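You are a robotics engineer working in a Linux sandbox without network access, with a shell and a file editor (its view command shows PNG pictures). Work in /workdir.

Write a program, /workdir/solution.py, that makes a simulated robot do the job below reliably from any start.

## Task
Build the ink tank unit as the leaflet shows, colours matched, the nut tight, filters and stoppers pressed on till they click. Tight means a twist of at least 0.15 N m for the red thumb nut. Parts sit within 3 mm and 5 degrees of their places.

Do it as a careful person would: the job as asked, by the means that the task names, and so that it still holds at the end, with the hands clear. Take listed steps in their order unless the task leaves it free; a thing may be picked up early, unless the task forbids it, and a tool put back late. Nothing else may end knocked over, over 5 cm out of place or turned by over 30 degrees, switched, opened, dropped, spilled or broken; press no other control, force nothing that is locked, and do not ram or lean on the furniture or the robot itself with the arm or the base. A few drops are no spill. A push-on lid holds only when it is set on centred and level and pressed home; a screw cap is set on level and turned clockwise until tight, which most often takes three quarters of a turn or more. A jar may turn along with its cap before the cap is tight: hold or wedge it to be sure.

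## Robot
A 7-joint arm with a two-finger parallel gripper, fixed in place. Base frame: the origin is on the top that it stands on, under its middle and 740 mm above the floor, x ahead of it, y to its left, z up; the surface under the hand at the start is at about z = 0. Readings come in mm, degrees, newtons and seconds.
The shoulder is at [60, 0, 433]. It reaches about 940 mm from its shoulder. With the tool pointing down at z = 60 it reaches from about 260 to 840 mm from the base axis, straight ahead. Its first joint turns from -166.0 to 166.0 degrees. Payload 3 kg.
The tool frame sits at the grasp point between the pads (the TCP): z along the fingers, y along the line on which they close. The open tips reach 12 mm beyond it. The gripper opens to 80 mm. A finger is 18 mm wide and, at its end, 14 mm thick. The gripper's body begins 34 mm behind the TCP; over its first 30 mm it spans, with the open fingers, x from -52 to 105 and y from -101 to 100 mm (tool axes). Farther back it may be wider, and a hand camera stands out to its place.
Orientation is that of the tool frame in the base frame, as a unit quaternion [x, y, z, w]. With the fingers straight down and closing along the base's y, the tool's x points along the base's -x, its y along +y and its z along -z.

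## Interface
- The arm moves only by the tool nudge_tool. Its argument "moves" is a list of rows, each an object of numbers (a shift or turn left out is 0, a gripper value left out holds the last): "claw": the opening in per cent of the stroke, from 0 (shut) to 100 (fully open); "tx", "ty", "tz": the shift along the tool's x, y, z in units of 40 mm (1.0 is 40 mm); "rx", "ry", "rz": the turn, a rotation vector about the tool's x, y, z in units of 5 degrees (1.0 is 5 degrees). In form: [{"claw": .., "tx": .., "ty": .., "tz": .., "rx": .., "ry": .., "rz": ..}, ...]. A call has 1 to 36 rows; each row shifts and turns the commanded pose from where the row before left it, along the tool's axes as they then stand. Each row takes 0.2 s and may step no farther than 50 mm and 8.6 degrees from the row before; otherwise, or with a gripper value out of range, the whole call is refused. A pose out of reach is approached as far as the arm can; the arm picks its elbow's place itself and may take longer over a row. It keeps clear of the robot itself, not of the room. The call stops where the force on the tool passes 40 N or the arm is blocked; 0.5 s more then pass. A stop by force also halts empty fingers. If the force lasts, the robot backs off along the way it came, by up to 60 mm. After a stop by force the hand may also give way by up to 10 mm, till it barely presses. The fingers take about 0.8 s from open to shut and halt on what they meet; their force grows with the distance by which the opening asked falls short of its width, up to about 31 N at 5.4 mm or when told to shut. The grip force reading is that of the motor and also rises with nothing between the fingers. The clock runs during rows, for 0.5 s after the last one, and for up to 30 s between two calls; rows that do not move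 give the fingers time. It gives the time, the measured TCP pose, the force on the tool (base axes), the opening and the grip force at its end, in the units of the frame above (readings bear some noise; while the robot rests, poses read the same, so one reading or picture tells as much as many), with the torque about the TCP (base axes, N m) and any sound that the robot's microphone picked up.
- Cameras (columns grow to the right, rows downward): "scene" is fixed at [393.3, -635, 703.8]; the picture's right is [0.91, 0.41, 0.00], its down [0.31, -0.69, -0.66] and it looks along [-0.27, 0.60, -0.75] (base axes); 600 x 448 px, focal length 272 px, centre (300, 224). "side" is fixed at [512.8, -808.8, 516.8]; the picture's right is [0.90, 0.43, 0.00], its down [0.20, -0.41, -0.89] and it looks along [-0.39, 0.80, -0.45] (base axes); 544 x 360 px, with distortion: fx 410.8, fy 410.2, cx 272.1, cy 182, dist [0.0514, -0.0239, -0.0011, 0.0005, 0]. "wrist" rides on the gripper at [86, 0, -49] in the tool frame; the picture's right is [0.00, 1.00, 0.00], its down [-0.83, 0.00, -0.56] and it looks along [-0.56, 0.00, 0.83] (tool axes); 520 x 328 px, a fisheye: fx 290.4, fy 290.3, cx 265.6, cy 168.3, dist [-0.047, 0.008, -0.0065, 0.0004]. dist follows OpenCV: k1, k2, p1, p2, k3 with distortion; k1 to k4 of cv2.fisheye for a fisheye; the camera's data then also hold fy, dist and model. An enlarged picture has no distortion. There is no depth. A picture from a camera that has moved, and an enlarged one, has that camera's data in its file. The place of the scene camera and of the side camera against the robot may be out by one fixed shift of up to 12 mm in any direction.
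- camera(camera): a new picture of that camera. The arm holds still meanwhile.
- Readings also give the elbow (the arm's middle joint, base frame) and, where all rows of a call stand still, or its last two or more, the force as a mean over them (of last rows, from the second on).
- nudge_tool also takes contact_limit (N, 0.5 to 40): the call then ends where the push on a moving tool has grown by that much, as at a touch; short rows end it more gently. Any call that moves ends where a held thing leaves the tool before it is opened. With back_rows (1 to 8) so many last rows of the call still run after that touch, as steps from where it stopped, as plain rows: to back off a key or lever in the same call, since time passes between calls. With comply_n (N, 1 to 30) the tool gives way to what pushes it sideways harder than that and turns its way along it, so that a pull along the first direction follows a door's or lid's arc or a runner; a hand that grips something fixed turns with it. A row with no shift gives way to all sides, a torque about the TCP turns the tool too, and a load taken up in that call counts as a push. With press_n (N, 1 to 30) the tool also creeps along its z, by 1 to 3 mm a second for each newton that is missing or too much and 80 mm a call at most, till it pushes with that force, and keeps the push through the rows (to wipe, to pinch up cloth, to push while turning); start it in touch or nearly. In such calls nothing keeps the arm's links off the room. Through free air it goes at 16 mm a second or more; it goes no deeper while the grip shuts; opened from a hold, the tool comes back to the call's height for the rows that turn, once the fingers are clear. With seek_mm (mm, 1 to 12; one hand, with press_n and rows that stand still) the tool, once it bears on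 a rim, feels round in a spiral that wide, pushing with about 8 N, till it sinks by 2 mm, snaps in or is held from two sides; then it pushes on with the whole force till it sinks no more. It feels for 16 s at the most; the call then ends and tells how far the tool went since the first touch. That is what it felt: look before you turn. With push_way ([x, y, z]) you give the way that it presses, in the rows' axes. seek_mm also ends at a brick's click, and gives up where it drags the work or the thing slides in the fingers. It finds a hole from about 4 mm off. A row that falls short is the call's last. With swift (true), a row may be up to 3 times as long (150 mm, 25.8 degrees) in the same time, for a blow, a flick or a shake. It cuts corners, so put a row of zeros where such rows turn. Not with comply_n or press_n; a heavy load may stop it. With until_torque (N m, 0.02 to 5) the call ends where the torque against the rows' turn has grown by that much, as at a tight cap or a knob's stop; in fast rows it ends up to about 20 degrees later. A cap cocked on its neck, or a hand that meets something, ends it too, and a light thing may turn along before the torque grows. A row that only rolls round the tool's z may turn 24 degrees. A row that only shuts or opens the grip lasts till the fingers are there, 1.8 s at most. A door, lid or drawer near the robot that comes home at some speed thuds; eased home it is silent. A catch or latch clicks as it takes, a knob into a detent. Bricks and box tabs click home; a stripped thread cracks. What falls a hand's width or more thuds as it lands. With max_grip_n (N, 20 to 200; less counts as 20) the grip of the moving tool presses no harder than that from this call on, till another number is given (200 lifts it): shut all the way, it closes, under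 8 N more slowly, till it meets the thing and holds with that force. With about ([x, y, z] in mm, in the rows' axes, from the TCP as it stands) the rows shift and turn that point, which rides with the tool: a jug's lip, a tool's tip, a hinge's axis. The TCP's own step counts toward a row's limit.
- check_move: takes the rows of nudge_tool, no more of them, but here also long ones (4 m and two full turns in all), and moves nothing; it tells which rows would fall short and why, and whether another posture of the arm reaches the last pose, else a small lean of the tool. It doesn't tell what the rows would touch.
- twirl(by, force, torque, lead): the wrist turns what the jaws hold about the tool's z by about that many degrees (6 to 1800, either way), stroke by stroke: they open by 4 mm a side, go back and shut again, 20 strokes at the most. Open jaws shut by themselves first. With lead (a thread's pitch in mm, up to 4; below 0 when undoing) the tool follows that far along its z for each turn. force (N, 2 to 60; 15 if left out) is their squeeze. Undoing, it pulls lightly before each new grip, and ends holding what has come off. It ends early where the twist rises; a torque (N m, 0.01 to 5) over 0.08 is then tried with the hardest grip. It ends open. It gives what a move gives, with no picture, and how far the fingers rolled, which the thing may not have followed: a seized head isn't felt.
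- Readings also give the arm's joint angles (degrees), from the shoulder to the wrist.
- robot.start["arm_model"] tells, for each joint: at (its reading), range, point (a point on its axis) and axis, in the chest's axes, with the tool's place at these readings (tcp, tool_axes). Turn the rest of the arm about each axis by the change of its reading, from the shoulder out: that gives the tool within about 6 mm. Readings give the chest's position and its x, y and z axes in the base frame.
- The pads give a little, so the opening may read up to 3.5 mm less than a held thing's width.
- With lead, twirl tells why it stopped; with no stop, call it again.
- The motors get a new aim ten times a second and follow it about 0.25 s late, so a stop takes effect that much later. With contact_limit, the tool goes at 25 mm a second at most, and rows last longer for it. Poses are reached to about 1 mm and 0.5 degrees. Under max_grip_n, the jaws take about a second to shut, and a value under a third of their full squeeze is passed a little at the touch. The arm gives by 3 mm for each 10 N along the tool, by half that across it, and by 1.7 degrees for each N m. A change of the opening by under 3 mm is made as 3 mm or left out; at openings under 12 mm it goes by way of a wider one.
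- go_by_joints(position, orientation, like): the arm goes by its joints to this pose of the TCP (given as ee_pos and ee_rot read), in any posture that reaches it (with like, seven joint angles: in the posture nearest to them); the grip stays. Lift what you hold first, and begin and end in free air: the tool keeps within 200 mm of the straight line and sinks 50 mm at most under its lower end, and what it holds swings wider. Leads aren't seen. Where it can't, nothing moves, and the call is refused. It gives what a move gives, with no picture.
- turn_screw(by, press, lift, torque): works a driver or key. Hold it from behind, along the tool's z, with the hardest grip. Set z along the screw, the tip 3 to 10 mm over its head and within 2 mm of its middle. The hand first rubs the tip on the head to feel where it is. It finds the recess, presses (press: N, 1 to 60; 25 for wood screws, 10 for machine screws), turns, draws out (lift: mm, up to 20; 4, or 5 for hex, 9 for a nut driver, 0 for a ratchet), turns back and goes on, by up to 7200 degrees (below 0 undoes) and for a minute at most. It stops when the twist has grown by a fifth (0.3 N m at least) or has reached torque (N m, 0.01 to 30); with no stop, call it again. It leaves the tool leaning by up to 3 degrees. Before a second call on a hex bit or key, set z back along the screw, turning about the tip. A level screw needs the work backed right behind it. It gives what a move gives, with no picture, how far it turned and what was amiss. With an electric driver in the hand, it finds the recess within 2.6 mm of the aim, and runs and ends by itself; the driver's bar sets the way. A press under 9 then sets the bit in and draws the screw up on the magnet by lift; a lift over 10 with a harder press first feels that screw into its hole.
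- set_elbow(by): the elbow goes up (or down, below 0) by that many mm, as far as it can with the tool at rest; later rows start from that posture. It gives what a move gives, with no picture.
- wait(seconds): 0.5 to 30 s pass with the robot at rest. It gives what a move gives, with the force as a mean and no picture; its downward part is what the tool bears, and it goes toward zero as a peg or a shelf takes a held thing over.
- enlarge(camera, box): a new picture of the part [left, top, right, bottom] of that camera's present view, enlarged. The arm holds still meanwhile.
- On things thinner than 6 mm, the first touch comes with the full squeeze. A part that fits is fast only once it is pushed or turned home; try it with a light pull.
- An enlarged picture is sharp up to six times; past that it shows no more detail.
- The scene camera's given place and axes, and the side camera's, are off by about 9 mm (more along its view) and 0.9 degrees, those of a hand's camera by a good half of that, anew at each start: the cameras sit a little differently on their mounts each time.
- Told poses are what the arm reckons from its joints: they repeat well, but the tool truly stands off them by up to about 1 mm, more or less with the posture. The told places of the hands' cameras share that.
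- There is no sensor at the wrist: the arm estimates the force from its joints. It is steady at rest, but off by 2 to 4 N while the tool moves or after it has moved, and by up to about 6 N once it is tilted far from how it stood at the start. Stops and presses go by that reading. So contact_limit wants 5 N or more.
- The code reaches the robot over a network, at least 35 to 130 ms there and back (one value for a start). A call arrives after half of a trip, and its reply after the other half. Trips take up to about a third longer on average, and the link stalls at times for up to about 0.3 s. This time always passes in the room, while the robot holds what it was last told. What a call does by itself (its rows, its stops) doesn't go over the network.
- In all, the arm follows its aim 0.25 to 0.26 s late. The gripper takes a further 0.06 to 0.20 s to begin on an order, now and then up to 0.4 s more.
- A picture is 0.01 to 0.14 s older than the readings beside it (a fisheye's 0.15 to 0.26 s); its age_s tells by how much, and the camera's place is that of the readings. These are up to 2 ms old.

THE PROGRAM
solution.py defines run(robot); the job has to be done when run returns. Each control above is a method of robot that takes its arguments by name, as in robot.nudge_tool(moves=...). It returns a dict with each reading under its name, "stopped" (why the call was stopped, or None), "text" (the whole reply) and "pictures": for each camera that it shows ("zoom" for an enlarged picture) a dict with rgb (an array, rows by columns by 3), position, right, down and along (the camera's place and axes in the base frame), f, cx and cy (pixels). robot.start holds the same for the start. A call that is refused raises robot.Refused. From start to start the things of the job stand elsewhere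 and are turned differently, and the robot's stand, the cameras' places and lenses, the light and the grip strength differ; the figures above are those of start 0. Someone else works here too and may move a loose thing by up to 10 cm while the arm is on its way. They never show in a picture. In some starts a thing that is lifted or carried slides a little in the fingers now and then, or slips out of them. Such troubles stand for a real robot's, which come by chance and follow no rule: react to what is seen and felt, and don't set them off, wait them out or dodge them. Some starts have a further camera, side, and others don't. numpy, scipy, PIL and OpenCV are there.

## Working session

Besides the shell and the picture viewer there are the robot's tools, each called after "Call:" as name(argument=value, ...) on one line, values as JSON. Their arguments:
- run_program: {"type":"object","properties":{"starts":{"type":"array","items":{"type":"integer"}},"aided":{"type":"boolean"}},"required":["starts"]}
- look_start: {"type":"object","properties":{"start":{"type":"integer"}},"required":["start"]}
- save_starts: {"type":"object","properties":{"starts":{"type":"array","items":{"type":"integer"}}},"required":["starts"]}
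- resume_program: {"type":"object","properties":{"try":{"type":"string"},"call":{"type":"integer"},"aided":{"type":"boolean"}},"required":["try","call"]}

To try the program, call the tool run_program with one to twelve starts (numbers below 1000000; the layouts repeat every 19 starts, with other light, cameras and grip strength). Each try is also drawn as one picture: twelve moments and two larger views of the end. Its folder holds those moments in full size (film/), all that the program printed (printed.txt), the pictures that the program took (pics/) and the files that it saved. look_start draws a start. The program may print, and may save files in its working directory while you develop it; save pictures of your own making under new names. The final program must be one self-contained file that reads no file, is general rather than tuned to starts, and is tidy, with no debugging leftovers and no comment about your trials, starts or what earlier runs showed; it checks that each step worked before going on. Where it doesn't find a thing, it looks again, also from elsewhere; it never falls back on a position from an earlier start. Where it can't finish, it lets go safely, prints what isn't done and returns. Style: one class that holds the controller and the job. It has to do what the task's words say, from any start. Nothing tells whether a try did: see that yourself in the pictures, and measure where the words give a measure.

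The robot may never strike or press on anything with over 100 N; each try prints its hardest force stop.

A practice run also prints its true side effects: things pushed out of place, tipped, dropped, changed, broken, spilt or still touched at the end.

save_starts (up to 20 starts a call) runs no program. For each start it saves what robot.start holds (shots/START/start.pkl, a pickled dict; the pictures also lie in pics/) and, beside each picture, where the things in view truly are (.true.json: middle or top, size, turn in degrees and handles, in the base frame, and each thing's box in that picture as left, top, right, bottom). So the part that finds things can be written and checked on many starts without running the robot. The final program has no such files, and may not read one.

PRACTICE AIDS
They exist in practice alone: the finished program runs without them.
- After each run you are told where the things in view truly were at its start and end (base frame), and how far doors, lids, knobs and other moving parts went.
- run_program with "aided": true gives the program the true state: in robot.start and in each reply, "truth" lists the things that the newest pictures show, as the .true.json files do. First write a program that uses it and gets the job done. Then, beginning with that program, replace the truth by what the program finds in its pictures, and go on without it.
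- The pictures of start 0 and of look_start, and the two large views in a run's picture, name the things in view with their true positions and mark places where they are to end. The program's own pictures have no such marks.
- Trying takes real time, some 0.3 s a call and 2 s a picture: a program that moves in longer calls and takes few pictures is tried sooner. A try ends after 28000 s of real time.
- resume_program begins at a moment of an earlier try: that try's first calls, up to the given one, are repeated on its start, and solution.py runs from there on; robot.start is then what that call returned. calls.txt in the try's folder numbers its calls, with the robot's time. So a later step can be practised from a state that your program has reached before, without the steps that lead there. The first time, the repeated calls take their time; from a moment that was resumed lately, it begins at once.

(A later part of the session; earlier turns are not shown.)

```bash
cd /workdir && cat src/h_job.py; cat dev/log.py; cat dev/sub.py; cat mk.sh
```

```text
    # ------------------------------------------------------------------ handling

    def lower(self, goal, slow):
        """Goes down to the goal, the last `slow` mm gently, and stops at a touch. Gives the height that is left."""
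        above = raised(goal, min(slow, self.tool[2, 3] - goal[2, 3]))
        self.nudge(self.rows(above, 5.0) + self.rows(goal, 1.5, start=above), contact_limit=TOUCH)
        return self.tool[2, 3] - goal[2, 3]

    def press(self, force, **options):
        """Pushes straight down."""
        return self.nudge([{}] * 10, press_n=force, push_way=(-self.tool[2, :3]).tolist(), **options)

    def check_hold(self):
        if self.gap < self.held.width - 5:
            raise RuntimeError(f"the {self.held.name} slipped out of the fingers")

    def let_go(self, slack, rise):
        """Opens the fingers a little, notes where the part stays and goes up."""
        thing, self.held = self.held, None
        self.place(thing, self.tool @ thing.grip, 2.0)
        self.set_opening(min(thing.width + slack, 80))
        self.line(raised(self.tool, rise), 10.0)

    def pick(self, thing, take):
        """Takes a part, after a last look at it from just above, and lifts it."""
        self.set_opening(take.opening)
        self.go(take.joints)
        fit = self.settled(thing, thing.pose, [self.look(self.middle(thing), CLOSE_UP[thing.kind][1])])
        change = fit.pose @ np.linalg.inv(thing.pose)
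        if fit.views and (fit.share < SEEN - 0.1 or np.linalg.norm(turn_of(change)) > 8
                          or np.linalg.norm(self.middle(thing, fit.pose) - self.middle(thing)) > 3.5):
            raise RuntimeError(f"the {thing.name} is no longer where it was")
        self.place(thing, fit.pose)
        goal = change @ take.tool
        self.line(raised(goal, self.tool[2, 3] - goal[2, 3]))
        if self.lower(goal, 4.0) > 3.0:
            raise RuntimeError(f"something was in the way of the fingers at the {thing.name}")
        self.held, thing.grip, thing.width = thing, np.linalg.inv(self.tool) @ goal @ take.grip, take.width
        thing.grip[1, 3] -= self.middle(thing, thing.grip)[1]
        self.set_opening(0)
        self.rest()
        if not -4.0 < self.gap - take.width < 1.5:
            self.let_go(SLACK, 0)
            raise RuntimeError(f"the fingers didn't get a good hold of the {thing.name}")
        start = self.tool
        for shift in self.way_up():
            self.line(pose(shift) @ start, 10.0)
        self.check_hold()

    def check_grip(self):
        """Sees how the part lies in the fingers."""
        thing = self.held
        self.check_hold()
        frame = self.tool @ thing.grip
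        view = self.look(self.middle(thing, frame), {"tank": 130, "bar": 200}.get(thing.kind, 45))
        pads, fits = self.tool @ pose((0, 0, PAD_Z)), []
        for turn in (0, 10, -10, 22, -22, 40, -40):
            guess = pads @ pose(turn=(0, turn, 0)) @ np.linalg.inv(pads) @ frame
            fits.append(self.fit(thing, guess, [view], 8 if turn else 4, (1.2, 0.3, 1.2, 1, 6, 1), pads, slop=0.1))
            if fits[0].share > SEEN + 0.2:
                break
        best = max(fits, key=lambda fit: fit.evidence)
        if best.share < SEEN - 0.1:
            raise RuntimeError(f"I can't make out how the {thing.name} lies in the fingers")
        thing.grip = np.linalg.inv(self.tool) @ best.pose

    def lay_down(self):
        """Lays the held part on a clear place, so that it is well to take again."""
        thing = self.held
        plan = self.laying(thing, thing.grip, thing.width, self.resting_poses(thing, thing.pose))
        if plan is None:
            raise RuntimeError(f"I find no place to lay the {thing.name} down")
        self.go(plan.joints)
        self.check_hold()
        self.lower(raised(plan.goal @ np.linalg.inv(thing.grip), -4.0), 14.0)
        self.let_go(SLACK, APPROACH)

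    # ------------------------------------------------------------------ assembling

    def sight_unit(self, thing):
        """Renews from here where the unit stands, and the tank on which a part is to sit. Gives the picture."""
        view = self.look(self.seat(thing)[:3, 3], 160)
        fit = self.fit(self.holder, self.holder.pose, [view], 5, (3, 3, 0.4, 0.05, 0.05, 1), slop=0.05)
        if fit.share < SEEN - 0.1:
            self.holder.doubt = 5.0
            raise RuntimeError("the unit is no longer where it was")
        self.place(self.holder, fit.pose)
        if thing.kind in PORT_Y:
            tank = self.things[f"{thing.colour} tank"]
            fit = self.fit(tank, tank.pose, [view], 1, (0.5, 0.5, 0.2, 0.2, 0.2, 0.7), slop=0.05)
            if fit.share > SEEN:
                self.place(tank, fit.pose)
        return view

    def set_on(self, thing):
        """Brings the held part over its seat, sights it in and feels it into place. Gives the height that is left."""
        for _ in range(3):
            plan = self.setting(thing, thing.grip, thing.width)
            if plan.cost == np.inf or not self.fit_grip(thing.kind, thing.grip):
                raise RuntimeError(f"the {thing.name} can't be set in as it is held")
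            self.go(plan.joints)
            planned = self.seat(thing) @ plan.spin @ np.linalg.inv(thing.grip)
            self.check_grip()
            self.sight_unit(thing)
            goal = self.seat(thing) @ plan.spin @ np.linalg.inv(thing.grip)
            change = np.linalg.inv(planned) @ goal
            if np.linalg.norm(change[:3, 3]) < 3 and np.linalg.norm(turn_of(change)) < 3:
                break
        self.line(raised(goal, self.tool[2, 3] - goal[2, 3]))
        entry = ENTRY[thing.kind]
        left = self.lower(raised(goal, entry - 2), 6.0) + entry - 2
        if left < entry - 1.5:
            left = self.lower(raised(goal, plan.short or -1.0), 6.0) + (plan.short or -1.0)
        self.check_hold()
        if left > {"nut": 8.0}.get(thing.kind, plan.short + 1.5):
            self.press(8.0 if plan.short else PRESS[thing.kind], seek_mm=3 if thing.kind in TURNED else 4)
            self.check_hold()
        return self.tool[2, 3] - goal[2, 3]

    def tighten(self):
        """Runs the nut down the stud till the twist is reached."""
        for _ in range(6):
            reply = self.note(self.robot.twirl(by=1080, torque=TIGHT, lead=THREAD_PITCH))
            if "rose to the torque" in reply["text"]:
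                return
        raise RuntimeError("the nut doesn't get tight")

    def height_on_seat(self, thing):
        """How far above its seat a part stands, as seen from here, or None if it doesn't stand there."""
        view, seat = self.sight_unit(thing), self.seat(thing)
        if thing.kind in TURNED:
            view = self.look(self.middle(thing, seat), 70)
        tilt = 3 if thing.kind in TURNED else 1
        fit = max((self.fit(thing, raised(seat, height), [view], 2, (0.5, 0.5, 3, tilt, tilt, 1), slop=0.2)
                   for height in (0, 3, 6, 9)), key=lambda fit: fit.evidence)
        offset = np.linalg.inv(seat) @ fit.pose
        if fit.share < SEEN or np.linalg.norm(self.middle(thing, offset)[:2]) > 2.5 or offset[2, 2] < 0.985:
            return None
        self.place(thing, raised(seat, offset[2, 3]), 0.3)
        return offset[2, 3]

    def press_home(self, thing):
        """Presses on a part's top with the shut fingers."""
        top = carry(thing.pose, (0, 0, TURNED[thing.kind][-1][2]))
        tools = np.array([hand_pose(top + (0, 0, FINGER_TIP - 5), yaw) for yaw in range(0, 360, 15)])
        joints, costs = self.ways_down(tools, self.obstacles(thing), 0.0, HOVER[thing.kind])
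        if costs.min() == np.inf:
            raise RuntimeError(f"I find no way to press on the {thing.name}")
        self.set_opening(0)
        self.go(joints[costs.argmin()])
        self.lower(tools[costs.argmin()], 9.0)
        self.press(30.0)
        self.line(raised(self.tool, HOVER[thing.kind]), 10.0)
        self.set_opening(40)

    def install(self, thing):
        """Sets the held part into the unit, makes it fast and checks that it sits."""
        for _ in range(3):
            left = self.set_on(thing)
            if left < {"tank": 3.0, "bar": 3.0}.get(thing.kind, ENTRY[thing.kind] - 1.5):
                break
            self.line(raised(self.tool, HOVER[thing.kind] - left), 10.0)
        else:
            raise RuntimeError(f"the {thing.name} doesn't go in")
        if thing.kind == "nut":
            self.tighten()
        self.let_go(RELEASE if thing.kind in PORT_Y else SLACK, HOVER[thing.kind] if thing.kind in PORT_Y else 45)
        height = self.height_on_seat(thing)
        for _ in range(2):
            if thing.kind in PORT_Y and height is not None and height > 1.2:
                self.press_home(thing)
                height = self.height_on_seat(thing)
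        if height is None or height > 2.0:
            raise RuntimeError(f"the {thing.name} doesn't sit as it should")
        self.place(thing, self.seat(thing), 0.3)
        thing.seated = True

    # ------------------------------------------------------------------ the job

    def work_on(self, thing):
        """One go at a part: finds it, takes it, and builds it in or lays it down better."""
        if self.holder.doubt > 1:
            self.locate(self.holder)
        self.locate(thing)
        self.watch_tanks(self.middle(thing))
        take = self.direct_take(thing)
        self.pick(thing, take or self.roundabout_take(thing))
        if take:
            self.install(thing)
        else:
            self.lay_down()

    def recover(self):
        """Gets the hand up and empty after something went wrong."""
        self.rest()
        if self.held and self.gap < self.held.width - 5:
            lost, self.held = self.held, None
            fallen = self.tool @ lost.grip
            self.place(lost, raised(fallen, TABLE - corners(self.solids(lost.kind, fallen))[:, 2].min()), 5.0)
        for rise in (60, 40, 20, 10):
            tools = np.array([raised(self.tool, height) for height in np.linspace(0, rise, 7)])
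            gaps = self.clearance(tools, self.screens(), self.gap, load=self.load())
            if gaps.min() >= min(gaps[0], 2) - 1:
                self.line(tools[-1], 10.0)
                break
        if self.held:
            if self.holder.doubt > 1:
                self.locate(self.holder)
            self.lay_down()

    def build_in(self, kind):
        """Builds in all the parts of one kind."""
        waiting = [thing for thing in self.things.values() if thing.kind == kind and not thing.seated]
        for _ in range(6 + 3 * len(waiting)):
            thing = waiting[0]
            try:
                self.work_on(thing)
            except (RuntimeError, self.robot.Refused) as trouble:
                print(f"Trying again: {trouble}.")
                waiting.append(waiting.pop(0))
                self.recover()
            if thing.seated:
                waiting.remove(thing)
            if not waiting:
                return
        raise RuntimeError(f"I can't build in the {waiting[0].name}")

    def stand_clear(self):
        """Lets go of anything held where it can do no harm, and takes the hand away."""
        try:
            self.recover()
        except (RuntimeError, self.robot.Refused):
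            if self.held:
                self.lower(raised(self.tool, -self.tool[2, 3]), 30.0)
                self.let_go(SLACK, APPROACH)
        self.go_high(heading(self.tool[:3, 3]))

    def build(self):
        try:
            self.get_bearings()
            self.survey()
            for kind in ("tank", "bar", "nut", "filter", "stopper"):
                self.build_in(kind)
            print("The ink tank unit is built.")
        except (RuntimeError, self.robot.Refused) as trouble:
            missing = [thing.name for thing in self.things.values() if thing.kind in ENTRY and not thing.seated]
            print(f"Stopped: {trouble}. Not done: {', '.join(missing)}.")
        self.stand_clear()


def run(robot):
    InkUnitBuilder(robot).build()


# ---- practice harness
import time,pickle,copy,sys,traceback
np.set_printoptions(precision=1,suppress=True,linewidth=200)
LOG=open('log.txt','w'); FITS=[]; VIEWS=[]; CUR={}
def log(*a): print(*a,file=LOG,flush=True)
class Spy:
    def __init__(s,r): s.r=r; s.n=0; s.truth={}; s.t=0
    def __getattr__(s,k):
        a=getattr(s.r,k)
        if k in('start','Refused'): return a
        def call(**kw):
            s.n+=1
            try: r=a(**kw)
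            except s.r.Refused as e: log('   #%d'%s.n,k,'REFUSED',e); raise
            s.t=r.get('time',s.t)
            for t in r.get('truth',[]) or []: s.truth[t['name']]=t
            if k=='enlarge': s.rgb=r['pictures']['zoom']['rgb']; return r
            extra=[l for l in r['text'].split('\n') if l.strip() and not l.startswith(('time','ee_','force:','ft_','finger','gripper_','joint a','elbow','chest','truth'))]
            opts={q:v for q,v in kw.items() if q in('contact_limit','press_n','seek_mm','by')}
            if opts or r['stopped'] or 'sound' in r['text'] or 'heard' in r['text'] or (k=='nudge_tool' and kw['moves'][0].get('claw')==0):
                log('   #%d'%s.n,k,opts,np.array(r['ee_pos']),'F',np.array(r['force']),'gap',r['finger_gap'],' | '.join(extra)[:330])
            return r
        return call
def wrap(name,after=None,before=None):
    f=getattr(InkUnitBuilder,name)
    def g(self,*a,**k):
        if before: before(self,*a,**k)
        t0=time.process_time(); old=CUR.get('in'); CUR['in']=name if name not in('fit','sightings','settled','look') else old
        try: r=f(self,*a,**k)
        finally: CUR['in']=old
        CUR['dt']=time.process_time()-t0
        if after: after(self,r,*a,**k)
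        return r
    setattr(InkUnitBuilder,name,g)
def state(b): return copy.deepcopy(dict(things=b.things,held=b.held and b.held.name,mount=b.mount,tool=b.tool,joints=b.joints,gap=b.gap,known_ground=b.known_ground))
def terr(b,t,P):
    n={'holder':'ink tank holder','thumb nut':'red thumb nut'}.get(t.name,t.name.replace(' tank',' ink tank').replace(' filter',' air filter'))
    u=b.robot.truth.get(n)
    if not u or t.kind=='leaflet': return ''
    c=carry(P,(0,0,{'tank':41.5,'bar':0,'holder':52.5}.get(t.kind) if t.kind not in TURNED else TURNED[t.kind][-1][2]/2))
    return 'err %s'%(c-u['centre'])
def after_look(b,v,*a):
    v.id=len(VIEWS); VIEWS.append(dict(png=cv2.imencode('.jpg',b.robot.rgb,[1,98,cv2.IMWRITE_JPEG_SAMPLING_FACTOR,cv2.IMWRITE_JPEG_SAMPLING_FACTOR_444])[1],told=v.told,tool=v.tool,hand=v.hand,f=v.f,centre=v.centre,tag=CUR.get('in')))
wrap('look',after_look)
def after_fit(b,r,t,guess,views,*a,**k):
    if CUR.get('s') or t.kind=='fingers': return
    FITS.append(dict(name=t.name,views=[v.id for v in views],guess=guess,pose=r.pose,args=a,kw=k,state=state(b),tag=CUR.get('in'),fn='fit'))
    d=r.pose@np.linalg.inv(guess)
    log('  fit%d'%(len(FITS)-1),CUR.get('in'),t.name,'share %.2f ev %.1f'%(r.share,r.evidence),'moved',b.middle(t,r.pose)-b.middle(t,guess),turn_of(d),terr(b,t,r.pose))
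wrap('fit',after_fit)
def after_s(b,F,t,views,*a,**k):
    CUR['s']=0; FITS.append(dict(name=t.name,views=[v.id for v in views],pose=F[0].pose if F else None,args=a,kw=k,state=state(b),tag=CUR.get('in'),fn='sightings'))
    log('  sight%d'%(len(FITS)-1),CUR.get('in'),t.name,['%.2f/%.1f'%(f.share,f.evidence) for f in F[:3]],*([b.middle(t,F[0].pose),'axis',F[0].pose[:3,2],terr(b,t,F[0].pose)] if F else []),'%.1fs'%CUR['dt'])
wrap('sightings',after_s,lambda *a,**k:CUR.update(s=1))
for n in('get_bearings','survey','examine','locate','check_grip','sight_unit','watch_tanks','press_home'): wrap(n)
wrap('mount_by_fingers',lambda b,r:log('fingers',r[0]))
wrap('work_on',None,lambda b,t:log('== %s call %d t %.0f cpu %.0f'%(t.name,b.robot.n,b.robot.t,time.process_time())))
def after_take(b,r,t):
    FITS.append(dict(name=t.name,state=state(b),woodwork=b.woodwork,fn='take'))
    log('  take%d'%(len(FITS)-1),None if r is None else 'cost %.1f w %.0f tool z %s at %s part in hand %s'%(r.cost,r.width,r.tool[:3,2].round(2).tolist(),r.tool[:3,3],r.grip[:3,3]),'%.1fs'%CUR['dt'])
wrap('direct_take',after_take); wrap('roundabout_take',after_take); wrap('pick')
wrap('set_on',lambda b,r,t:log('  set_on left %.1f'%r)); wrap('lower',lambda b,r,*a:log('  lower left %.1f'%r))
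wrap('height_on_seat',lambda b,r,t:log('  height',r))
wrap('lay_down',lambda b,r:log('  laid'))
wrap('route',lambda b,r,j:r is None and log('  NO ROUTE',b.joints,j))
wrap('recover',None,lambda b:log('  RECOVER',sys.exc_info()[1]))
def run(robot):
    b=InkUnitBuilder(Spy(robot))
    try: b.build()
    finally:
        log('end t %.0f cpu %.0f calls %d'%(b.robot.t,time.process_time(),b.robot.n))
        pickle.dump((VIEWS,FITS,robot.start),open('fits.pkl','wb'))
def sub(f,a,b,n=1):
    f='/workdir/src/'+{'A':'a_head','B':'b_shapes','C':'c_motion','D':'d_look','E':'e_sight','F':'f_find','G':'g_plan','H':'h_job'}[f]+'.py'
    s=open(f).read(); assert s.count(a)>=1,(f,a); assert n==0 or s.count(a)==1,('many',f,a); open(f,'w').write(s.replace(a,b))
#!/bin/bash
cd /workdir; cat src/[a-y]_*.py "$@" > solution.py; python3 -m py_compile solution.py
```

```bash
cd /workdir && ls runs/017_start4 | head -30; wc runs/017_start4/log.txt; grep -n "^==" runs/017_start4/log.txt; grep -i -c "click" runs/017_start4/log.txt
```

```text
calls.txt
film
film.png
fits.pkl
log.txt
pics
printed.txt
solution.py
  446  8396 46578 runs/017_start4/log.txt
23:== cyan tank call 51 t 82 cpu 56
47:== magenta tank call 83 t 158 cpu 58
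69:== yellow tank call 114 t 202 cpu 62
91:== black tank call 153 t 260 cpu 65
112:== clamp bar call 182 t 304 cpu 68
133:== thumb nut call 213 t 359 cpu 70
139:== thumb nut call 226 t 379 cpu 72
145:== thumb nut call 238 t 396 cpu 73
151:== thumb nut call 250 t 414 cpu 75
174:== cyan filter call 283 t 607 cpu 78
186:== cyan filter call 304 t 639 cpu 80
214:== magenta filter call 337 t 691 cpu 83
251:== yellow filter call 388 t 764 cpu 87
274:== black filter call 426 t 819 cpu 89
313:== cyan stopper call 467 t 880 cpu 93
341:== magenta stopper call 518 t 955 cpu 97
364:== yellow stopper call 554 t 1009 cpu 99
376:== yellow stopper call 576 t 1048 cpu 102
410:== black stopper call 620 t 1113 cpu 106
0
```

```bash
cd /workdir && sed -n 150,312p runs/017_start4/log.txt | cut -c1-330
```

```text
  RECOVER the thumb nut is no longer where it was
== thumb nut call 250 t 414 cpu 75
  sight93 examine thumb nut ['0.84/6.2', '0.39/-0.2', '0.34/-0.8'] [638.  297.2  13.6] axis [ 0. -0.  1.] err [-0.  -0.8 -0.4] 0.4s
  fit94 examine thumb nut share 0.81 ev 5.7 moved [-0.  -0.1 -0. ] [0.  0.  2.7] err [-0.  -0.9 -0.2]
  take95 cost 2.1 w 25 tool z [0.0, 0.0, -1.0] at [638.  297.1  20.9] part in hand [-0.   0.  14.6] 0.8s
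  fit96 pick thumb nut share 0.80 ev 3.8 moved [-0.  -0.4  0. ] [ 0. -0. -2.] err [-0.1 -1.3 -0.2]
   #262 nudge_tool {'contact_limit': 7.0} [638.1 296.5  20.8] F [-0.6  1.   2.1] gap 32.9 joints allow a turn about the tool's z of: [200.0, -190.0]
  lower left -0.1
   #263 nudge_tool {} [638.2 296.5  20.8] F [-1.7  0.2  3. ] gap 24.1 mean force: [-1.36, 0.54, 2.73] | joints allow a turn about the tool's z of: [200.0, -190.0]
  fit97 check_grip thumb nut share 0.84 ev 4.6 moved [-1.   0.9 -1.4] [1.  1.6 0. ] err [ 0.3 -0.1 -0.6]
  fit98 sight_unit holder share 0.67 ev 7.0 moved [-0.3  0.2  0. ] [ 0.1 -0.  -0. ] err [-0.6 -0.8 -1.4]
   #273 nudge_tool {'contact_limit': 7.0} [401.4 263.4 119.9] F [ 0.  -0.7  2. ] gap 24.1 joints allow a turn about the tool's z of: [280.0, -140.0] | stopped in row 9: the force on the tool changed by as much as was asked; the commanded pose now lies on the row's line, as far along as the tool got
  lower left 2.0
   #274 nudge_tool {'press_n': 6.0, 'seek_mm': 3} [400.9 264.6 115.5] F [-1.2 -0.4  2.4] gap 24.1 mean force: [-1.28, -0.29, 7.02] | joints allow a turn about the tool's z of: [280.0, -140.0] | the tool went since the first touch: [-0.8, 1.1, -4.3] | stopped in row 10: it sank and bears again, or is held from two sides; the comm
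  set_on left 5.6
   #275 twirl {'by': 1080} [399.4 265.3 113.7] F [-2.4  1.8  0.8] gap 38.5 mean force: [-2.28, 1.83, 0.84] | strokes: 7
   #276 twirl {'by': 1080} [399.6 265.1 112.2] F [-0.9  0.3 -0.7] gap 37.4 mean force: [-1.09, 0.47, -0.68] | strokes: 6
   #277 twirl {'by': 1080} [399.5 265.1 111.8] F [-0.6  0.1 -0.5] gap 37.0 mean force: [-0.52, 0.09, -0.47] | strokes: 3 | stopped: the twist at the wrist rose to the torque asked for
  fit99 sight_unit holder share 0.67 ev 6.1 moved [-0.2 -0.4 -0.1] [0. 0. 0.] err [-0.9 -1.3 -1.5]
  fit100 height_on_seat thumb nut share 0.80 ev 4.4 moved [-0.3  0.4  0.6] [-1.  -3.  -0.1] err [-1.1 -1.   0.1]
  fit101 height_on_seat thumb nut share 0.79 ev 4.4 moved [-0.4  0.4 -2.3] [-1.  -2.9  0. ] err [-1.1 -1.   0.2]
  fit102 height_on_seat thumb nut share 0.22 ev -2.0 moved [-0.3  0.4  1.9] [ 0.1  3.4 -0.2] err [-1.  -0.9  7.4]
  fit103 height_on_seat thumb nut share 0.23 ev -1.9 moved [-0.3  0.4 -0.3] [ 0.2  1.8 -0.1] err [-1.1 -0.9  8.2]
  height 0.6404492353464661
== cyan filter call 283 t 607 cpu 78
  sight104 examine cyan filter ['0.84/5.9', '0.23/-2.4', '0.17/-3.1'] [739.8 296.1  13. ] axis [0.3 1.  0. ] err [-0.3 -0.4 -1. ] 0.4s
  fit105 examine cyan filter share 0.77 ev 5.1 moved [-0.5 -0.2 -0. ] [-0.   0.  -0.1] err [-0.8 -0.6  0.8]
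  take106 None 0.2s
  take107 cost 2.5 w 17 tool z [0.0, 0.0, -1.0] at [739.6 296.9  19.1] part in hand [14.   0.   4.3] 1.3s
  fit108 pick cyan filter share 0.76 ev 3.3 moved [ 0.7  0.  -0. ] [ 0.  -0.  -0.1] err [-0.2 -0.5  0.8]
   #296 nudge_tool {'contact_limit': 7.0} [740.5 297.   18.9] F [-1.4 -0.1  1.8] gap 25.2 joints allow a turn about the tool's z of: [180.0, -170.0]
  lower left -0.2
   #297 nudge_tool {} [740.5 296.9  18.9] F [-1.5  1.1  1.2] gap 15.5 mean force: [-1.46, 0.8, 1.49] | joints allow a turn about the tool's z of: [180.0, -170.0]
   #302 nudge_tool {'contact_limit': 7.0} [638.7 306.2  18.9] F [-0.4  1.7  2.2] gap 15.5 joints allow a turn about the tool's z of: [240.0, -140.0] | stopped in row 12: the force on the tool changed by as much as was asked; the commanded pose now lies on the row's line, as far along as the tool got
  lower left 9.5
  laid
== cyan filter call 304 t 639 cpu 80
  sight109 examine cyan filter ['0.87/6.1', '0.18/-2.9', '0.17/-3.0'] [638.8 306.   12.9] axis [-0.5  0.9  0. ] err [ 0.  -0.5 -1.1] 0.5s
  fit110 examine cyan filter share 0.79 ev 5.1 moved [-0.2 -0.1 -0. ] [0.  0.  0.1] err [-0.2 -0.5  0.8]
  take111 cost 5.3 w 17 tool z [0.31, -0.53, -0.79] at [636.  310.3  22. ] part in hand [ 9.8  0.  16.7] 0.6s
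  fit112 pick cyan filter share 0.73 ev 3.0 moved [ 0.9 -0.7 -0. ] [0. 0. 0.] err [ 0.6 -1.2  0.8]
   #317 nudge_tool {'contact_limit': 7.0} [637.2 310.1  22.2] F [-3.8  1.2  1.8] gap 25.5 joints allow a turn about the tool's z of: [210.0, -170.0]
  lower left 0.2
   #318 nudge_tool {} [637.2 310.2  22.3] F [-3.7  1.   1.9] gap 15.9 mean force: [-3.93, 1.05, 1.87] | joints allow a turn about the tool's z of: [210.0, -170.0]
  fit113 check_grip cyan filter share 0.28 ev -1.3 moved [ 1.7 -2.3  1.1] [-2.9 -1.1  1.6] err [ 2.1 -2.2 -0.2]
  fit114 check_grip cyan filter share 0.59 ev 2.1 moved [-0.1 -2.4  1.7] [-12.6  -0.6  -0. ] err [ 0.3 -1.7 -0.4]
  fit115 check_grip cyan filter share 0.44 ev 0.5 moved [ 1.1 -2.   1.8] [-5.3 -0.2  1.1] err [ 1.5 -2.6  1.4]
  fit116 check_grip cyan filter share 0.46 ev 0.7 moved [-0.1 -3.7  1.6] [-0.9  0.2 -0. ] err [ 0.2 -1.8 -1.3]
  fit117 check_grip cyan filter share 0.31 ev -1.0 moved [ 2.6 -0.9  1. ] [0.5 0.6 2.5] err [ 3.  -1.9  1.8]
  fit118 check_grip cyan filter share 0.19 ev -2.3 moved [-0.7 -1.6 -2.7] [-4.5  1.2  0.2] err [-0.3  2.2 -6.3]
  fit119 check_grip cyan filter share 0.31 ev -1.0 moved [ 2.7 -0.3 -0.7] [15.3  1.   2.4] err [ 3.1 -1.5  2. ]
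  fit120 sight_unit holder share 0.63 ev 3.0 moved [-0.2 -0.6  0.9] [-0.   0.   0.5] err [-1.  -1.8 -0.6]
  fit121 sight_unit cyan tank share 0.88 ev 4.1 moved [-0.   0.2 -0.1] [-0.  -0.1 -0. ] err [ 0.2 -1.3  0.5]
   #330 nudge_tool {'contact_limit': 7.0} [321.  288.5 109.6] F [-2.8  0.9  4.8] gap 15.9 joints allow a turn about the tool's z of: [360.0, -40.0]
  lower left 0.5
   #331 nudge_tool {'press_n': 28.0, 'seek_mm': 3} [321.5 289.5  99.7] F [-1.6  0.9  3.1] gap 15.9 mean force: [-2.2, 0.72, 10.83] | joints allow a turn about the tool's z of: [360.0, -40.0] | the tool went since the first touch: [0.2, 1.2, -4.3] | heard: snap | stopped in row 10: it sank and bears again, or is held from two sid
  set_on left -3.4
  fit122 sight_unit holder share 0.56 ev 2.2 moved [ 0.2 -0.  -0.2] [-0.   0.  -0.4] err [-0.8 -1.9 -0.8]
  fit123 sight_unit cyan tank share 0.89 ev 3.8 moved [ 0.   0.1 -0. ] [ 0.  -0.1 -0. ] err [ 0.4 -1.7  0.4]
  fit124 height_on_seat cyan filter share 0.71 ev 3.1 moved [ 0.  -0.1 -0.1] [-0.1 -0.1  0. ] err [ 0.5 -1.8 -0.8]
  fit125 height_on_seat cyan filter share 0.76 ev 3.6 moved [ 0.  -0.  -3.1] [ 0.3 -0.1  0. ] err [ 0.5 -1.8 -0.7]
  fit126 height_on_seat cyan filter share 0.20 ev -2.1 moved [-0.   0.  -2.6] [ 0.1 -0.2 -0. ] err [ 0.5 -1.7  2.8]
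  fit127 height_on_seat cyan filter share 0.16 ev -2.5 moved [ 1.1  0.2 -0. ] [ 7.3 -4.9 -0. ] err [ 1.6 -1.5  8.4]
  height -0.09557378657758875
== magenta filter call 337 t 691 cpu 83
  sight128 examine magenta filter ['0.88/6.4', '0.17/-3.0', '0.15/-3.3'] [751.4 382.6  13.6] axis [-0.1 -1.   0. ] err [-0.5 -0.9 -1.4] 0.5s
  fit129 examine magenta filter share 0.82 ev 5.8 moved [-0.1 -0.1 -0. ] [-0.  -0.   0.1] err [-0.7 -1.  -0.2]
  take130 cost 5.7 w 17 tool z [0.05, 0.61, -0.79] at [751.1 379.5  22. ] part in hand [ 8.2  0.  15.5] 0.5s
  fit131 pick magenta filter share 0.88 ev 4.4 moved [ 0.   0.9 -0. ] [-0.   0.  -0.1] err [-0.6 -0.1 -0.2]
   #349 nudge_tool {'contact_limit': 7.0} [750.9 380.8  21.4] F [ 1.8 -1.8  2.6] gap 24.8 joints allow a turn about the tool's z of: [40.0, -320.0]
  lower left -0.6
   #350 nudge_tool {} [750.9 380.8  21.4] F [ 1.6 -1.9  2.9] gap 15.9 mean force: [1.61, -1.73, 2.73] | joints allow a turn about the tool's z of: [40.0, -320.0]
  fit132 check_grip magenta filter share 0.90 ev 5.6 moved [-0.1 -1.4  0.3] [-2.9 -0.3 -0.3] err [ 0.2 -1.2 -0.7]
  fit133 sight_unit holder share 0.46 ev 1.0 moved [ 0.1 -0.7  0. ] [-0.   0.   0.8] err [-0.7 -2.6 -0.8]
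  fit134 sight_unit magenta tank share 0.85 ev 3.9 moved [ 0.   0.2 -0.1] [-0.  -0.2  0.1] err [ 0.3 -1.9  0.2]
  fit135 check_grip magenta filter share 0.89 ev 5.5 moved [ 0.5 -0.5  0.4] [-0.   0.1  0.3] err [ 0.5 -2.1  0.1]
  fit136 sight_unit holder share 0.46 ev 1.1 moved [ 0.4 -0.2  0.1] [-0.  -0.  -0.1] err [-0.3 -2.8 -0.7]
  fit137 sight_unit magenta tank share 0.85 ev 3.8 moved [ 0.   0.  -0.1] [-0.  -0.1  0.1] err [ 0.7 -2.   0.1]
   #369 nudge_tool {'contact_limit': 7.0} [365.6 286.6 106.8] F [-0.6  0.6  1.3] gap 15.9 joints allow a turn about the tool's z of: [360.0, -20.0]
  lower left 0.4
   #370 nudge_tool {'contact_limit': 7.0} [366.5 286.9 101.8] F [-2.   1.6  1.4] gap 15.9 joints allow a turn about the tool's z of: [360.0, -20.0] | stopped in row 5: the force on the tool changed by as much as was asked; the commanded pose now lies on the row's line, as far along as the tool got
  lower left 2.4
  set_on left 1.4
  fit138 sight_unit holder share 0.44 ev 0.7 moved [-0.3 -0.   0.1] [-0.  -0.  -0.2] err [-0.6 -2.9 -0.6]
  fit139 sight_unit magenta tank share 0.86 ev 3.5 moved [0. 0. 0.] [ 0.  -0.1  0.1] err [ 0.5 -1.9  0.3]
  fit140 height_on_seat magenta filter share 0.77 ev 4.1 moved [0.2 0.3 1.3] [-3.1 -0.5  0. ] err [ 0.4 -1.7 -0.4]
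  fit141 height_on_seat magenta filter share 0.77 ev 4.0 moved [ 0.2  0.3 -1.7] [-3.2 -0.6  0. ] err [ 0.4 -1.7 -0.4]
  fit142 height_on_seat magenta filter share 0.63 ev 2.5 moved [ 0.2  0.1 -4.5] [-2.5 -1.  -0. ] err [ 0.4 -1.9 -0.2]
  fit143 height_on_seat magenta filter share 0.09 ev -3.3 moved [-2.  -0.2 -2.7] [ 0.9 -5.8  0. ] err [-1.7 -2.2  4.7]
  height 1.3347632907700984
   #377 nudge_tool {} [366.7 286.8 136.5] F [-2.6  1.2 -1.3] gap 0.0 mean force: [-2.69, 1.19, -1.5] | joints allow a turn about the tool's z of: [360.0, -20.0]
   #381 nudge_tool {'contact_limit': 7.0} [367.7 279.3 123.5] F [-0.5  0.9  0.8] gap 0.0 joints allow a turn about the tool's z of: [180.0, -240.0] | stopped in row 11: the force on the tool changed by as much as was asked; the commanded pose now lies on the row's line, as far along as the tool got
  lower left 5.6
   #382 nudge_tool {'press_n': 30.0} [368.1 280.3 122.1] F [-5.6 -4.3 29.9] gap 0.0 mean force: [-4.93, -3.68, 26.82] | joints allow a turn about the tool's z of: [180.0, -240.0] | heard: snap
  fit144 sight_unit holder share 0.63 ev 6.3 moved [-0.   1.9 -1. ] [ 0.1  0.  -0.7] err [-0.6 -1.  -1.6]
  fit145 sight_unit magenta tank share 0.82 ev 4.9 moved [ 0.2 -0.1  0.1] [-0.1  0.   0. ] err [-0.4 -0.8 -0.5]
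  fit146 height_on_seat magenta filter share 0.82 ev 4.2 moved [0.1 0.1 0.4] [-0.7  0.4  0. ] err [-0.4 -0.7 -1.1]
  fit147 height_on_seat magenta filter share 0.83 ev 4.3 moved [ 0.1  0.1 -2.6] [-0.6  0.4  0. ] err [-0.4 -0.7 -1.1]
  fit148 height_on_seat magenta filter share 0.83 ev 4.3 moved [ 0.1  0.  -5.5] [-0.7  0.4  0. ] err [-0.4 -0.8 -1. ]
  fit149 height_on_seat magenta filter share 0.09 ev -3.4 moved [0.1 0.  1.7] [-0.1  0.4 -0. ] err [-0.4 -0.8  9.2]
  height 0.47579296178358277
== yellow filter call 388 t 764 cpu 87
  sight150 examine yellow filter ['0.89/6.6', '0.20/-2.6', '0.20/-2.7'] [408.7 446.8   7.4] axis [-0.5 -0.9 -0. ] err [-0.  -0.8 -1.6] 0.4s
  fit151 examine yellow filter share 0.85 ev 6.0 moved [ 0.1 -0.3 -0. ] [0.  0.  0.1] err [ 0.1 -1.1 -0.2]
  take152 cost 9.2 w 17 tool z [0.31, 0.53, -0.79] at [407.3 443.9  16. ] part in hand [ 8.2 -0.  15.5] 0.4s
  fit153 pick yellow filter share 0.81 ev 3.7 moved [ 0.3  1.  -0. ] [-0.  0.  0.] err [ 0.4 -0.1 -0.2]
   #404 nudge_tool {'contact_limit': 7.0} [408.  446.   15.7] F [-0.4 -2.5  3.7] gap 25.2 joints allow a turn about the tool's z of: [100.0, -310.0]
  lower left -0.3
   #405 nudge_tool {} [408.  446.   15.7] F [-0.3 -2.   2.3] gap 15.9 mean force: [-0.46, -1.91, 2.71] | joints allow a turn about the tool's z of: [100.0, -310.0]
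  fit154 check_grip yellow filter share 0.88 ev 5.2 moved [ 0.  -0.8  0.6] [-2.8  0.6  0.1] err [ 0.1 -1.2  0.2]
  fit155 sight_unit holder share 0.59 ev 3.2 moved [-0.7 -1.4  1.1] [-0.  -0.   0.1] err [-1.3 -2.4 -0.5]
  fit156 sight_unit yellow tank share 0.81 ev 3.5 moved [-0.1  0.7 -0. ] [-0.1 -0.  -0.2] err [-0.4 -0.7  0.4]
   #419 nudge_tool {'contact_limit': 7.0} [432.2 287.7 106.1] F [-2.8  0.5  1.7] gap 15.5 joints allow a turn about the tool's z of: [360.0, -20.0]
  lower left 0.5
   #420 nudge_tool {'contact_limit': 7.0} [432.3 287.4 100.6] F [-3.5 -0.4  6.5] gap 15.5 joints allow a turn about the tool's z of: [360.0, -20.0]
  lower left 2.0
  set_on left 1.0
  fit157 sight_unit holder share 0.51 ev 2.0 moved [-0.1 -0.1  0.3] [-0.  -0.1 -0.1] err [-1.5 -2.5 -0.2]
  fit158 sight_unit yellow tank share 0.79 ev 3.0 moved [-0.   0.3 -0. ] [-0.1 -0.1 -0.1] err [-0.6 -0.6  0.7]
  fit159 height_on_seat yellow filter share 0.62 ev 2.4 moved [ 0.1 -0.4  1. ] [-1.2  0.5  0. ] err [-0.4 -1.  -0.3]
  fit160 height_on_seat yellow filter share 0.67 ev 2.9 moved [ 0.1 -0.3 -1.9] [-0.1  0.3  0. ] err [-0.4 -1.  -0.3]
  fit161 height_on_seat yellow filter share 0.16 ev -2.5 moved [ 0.2 -0.1 -0. ] [ 0.5 -0.1  0. ] err [-0.4 -0.7  4.6]
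  fit162 height_on_seat yellow filter share 0.16 ev -2.5 moved [ 0.2 -0.1 -2.9] [-0.1  0.2  0. ] err [-0.3 -0.7  4.7]
  height 1.0543486790916177
== black filter call 426 t 819 cpu 89
  sight163 examine black filter ['0.82/5.5', '0.26/-1.8', '0.22/-2.3'] [713.4 340.7  13.5] axis [-1.   0.2  0. ] err [-0.1 -0.4 -1.5] 0.6s
  fit164 examine black filter share 0.78 ev 5.0 moved [-0.1 -0.1 -0. ] [ 0.   0.  -0.3] err [-0.2 -0.5 -0.2]
  take165 cost 7.0 w 17 tool z [0.6, -0.13, -0.79] at [708.4 341.6  22. ] part in hand [ 9.8  0.  16.7] 0.8s
  fit166 pick black filter share 0.71 ev 2.8 moved [ 1.   0.1 -0. ] [-0.  0. -0.] err [ 0.8 -0.4 -0.2]
   #439 nudge_tool {'contact_limit': 7.0} [709.5 341.6  22.2] F [-2.8  0.7  2.7] gap 24.8 joints allow a turn about the tool's z of: [270.0, -140.0]
  lower left 0.2
   #440 nudge_tool {} [709.3 341.6  22. ] F [-2.2  1.   2.6] gap 15.9 mean force: [-2.4, 0.86, 2.75] | joints allow a turn about the tool's z of: [270.0, -140.0]
  fit167 check_grip black filter share 0.34 ev -0.6 moved [ 0.9 -0.2  2. ] [-2.4  0.   0.8] err [ 1.3 -1.4  2.1]
  fit168 check_grip black filter share 0.89 ev 5.4 moved [-0.2 -1.2  0.7] [-12.9   2.4   0.1] err [ 0.3 -1.8  0.1]
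  fit169 check_grip black filter share 0.33 ev -0.9 moved [-3.1 -0.1  1.1] [-8.9  1.7 -2.9] err [-2.8 -1.8  2.1]
  fit170 check_grip black filter share 0.53 ev 1.4 moved [-0.6 -3.3  1. ] [-2.1  0.1 -0. ] err [ 0.1 -2.9 -0.5]
  fit171 check_grip black filter share 0.27 ev -1.4 moved [-3.1  0.7  0.1] [-0.8 -0.3 -3. ] err [-2.9 -1.4  2.3]
  fit172 check_grip black filter share 0.53 ev 1.4 moved [-0.8 -4.3  1.6] [-15.3   2.7   0.1] err [ 0.1 -2.3 -0.7]
  fit173 check_grip black filter share 0.20 ev -2.1 moved [-3.1  1.1 -0.6] [ 5.6 -1.1 -3.6] err [-2.9 -1.1  3.4]
  fit174 sight_unit holder share 0.54 ev 2.2 moved [ 0.7 -0.6  0.5] [-0.  -0.   0.6] err [-0.8 -3.2  0.3]
  fit175 sight_unit black tank share 0.83 ev 3.7 moved [ 0.  -0.1 -0.1] [-0.  -0.1 -0. ] err [ 0.  -1.6  1.1]
  fit176 check_grip black filter share 0.35 ev -0.5 moved [ 2.  -1.8  2.1] [-13.    2.9   2.3] err [ 2.1 -3.7  2.1]
  fit177 check_grip black filter share 0.90 ev 5.5 moved [-0.7 -0.3  1. ] [-9.9  1.8 -0.6] err [-0.4 -1.5  0.1]
  fit178 check_grip black filter share 0.59 ev 2.1 moved [-0.2 -1.2  0.7] [ 0.5  2.1 -0.3] err [-0.2 -3.5  1.7]
  fit179 check_grip black filter share 0.54 ev 1.6 moved [-1.  -2.7  1.6] [-7.3  1.6 -0.5] err [-0.6 -2.8 -0.2]
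  fit180 check_grip black filter share 0.35 ev -0.5 moved [ 2.3 -0.3 -0. ] [4.7 0.6 2.1] err [ 2.2 -3.1  2.3]
  fit181 check_grip black filter share 0.58 ev 2.0 moved [-1.2 -4.2  2.2] [-14.1   3.1  -0.1] err [-0.5 -2.5 -0.4]
  fit182 check_grip black filter share 0.21 ev -2.0 moved [ 2.  -1.5  0.1] [3.6 0.9 1.7] err [ 2.  -4.5  4.4]
  fit183 sight_unit holder share 0.49 ev 1.4 moved [-0.4  0.2 -0.6] [-0.  -0.  -0.2] err [-1.2 -3.  -0.3]
  fit184 sight_unit black tank share 0.84 ev 4.4 moved [ 0.1  0.1 -0.3] [-0.1 -0.   0.1] err [-0.3 -1.6  0.2]
   #459 nudge_tool {'contact_limit': 7.0} [478.1 286.6 108.8] F [-3.6  0.   1.4] gap 15.9 joints allow a turn about the tool's z of: [360.0, -20.0]
  lower left -0.3
   #460 nudge_tool {'contact_limit': 7.0} [478.  287.1 104.8] F [-2.7  0.6  2.1] gap 15.9 joints allow a turn about the tool's z of: [360.0, -20.0] | stopped in row 6: the force on the tool changed by as much as was asked; the commanded pose now lies on the row's line, as far along as the tool got
  lower left 2.7
   #461 nudge_tool {'press_n': 28.0, 'seek_mm': 3} [478.8 288.  100.7] F [-1.8  0.4  1.1] gap 15.9 mean force: [-3.58, -0.31, 9.79] | joints allow a turn about the tool's z of: [360.0, -20.0] | the tool went since the first touch: [0.6, 0.9, -3.9] | heard: snap | stopped in row 10: it sank and bears again, or is held from two si
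  set_on left -2.4
  fit185 sight_unit holder share 0.54 ev 2.0 moved [0.4 0.5 0.3] [-0.  -0.1 -0.5] err [-0.8 -2.4 -0. ]
  fit186 sight_unit black tank share 0.88 ev 3.7 moved [-0.   0.2  0. ] [-0.   0.1 -0. ] err [ 0.  -2.5  0.6]
  fit187 height_on_seat black filter share 0.72 ev 3.2 moved [ 0.1  0.2 -0.3] [-2.4  0.4 -0. ] err [-0.9 -2.3 -0.8]
  fit188 height_on_seat black filter share 0.26 ev -1.5 moved [0.  0.2 1.6] [ 2.8 -0.8 -0. ] err [-0.9 -2.3  4.1]
  fit189 height_on_seat black filter share 0.26 ev -1.5 moved [ 0.   0.1 -1.4] [ 2.5 -0.6 -0. ] err [-0.9 -2.3  4.2]
  fit190 height_on_seat black filter share 0.28 ev -1.3 moved [ 1.4 -0.2  0.6] [ 2.7 -1.7 -0. ] err [ 0.5 -2.6  9.2]
  height -0.3320066537551156
```

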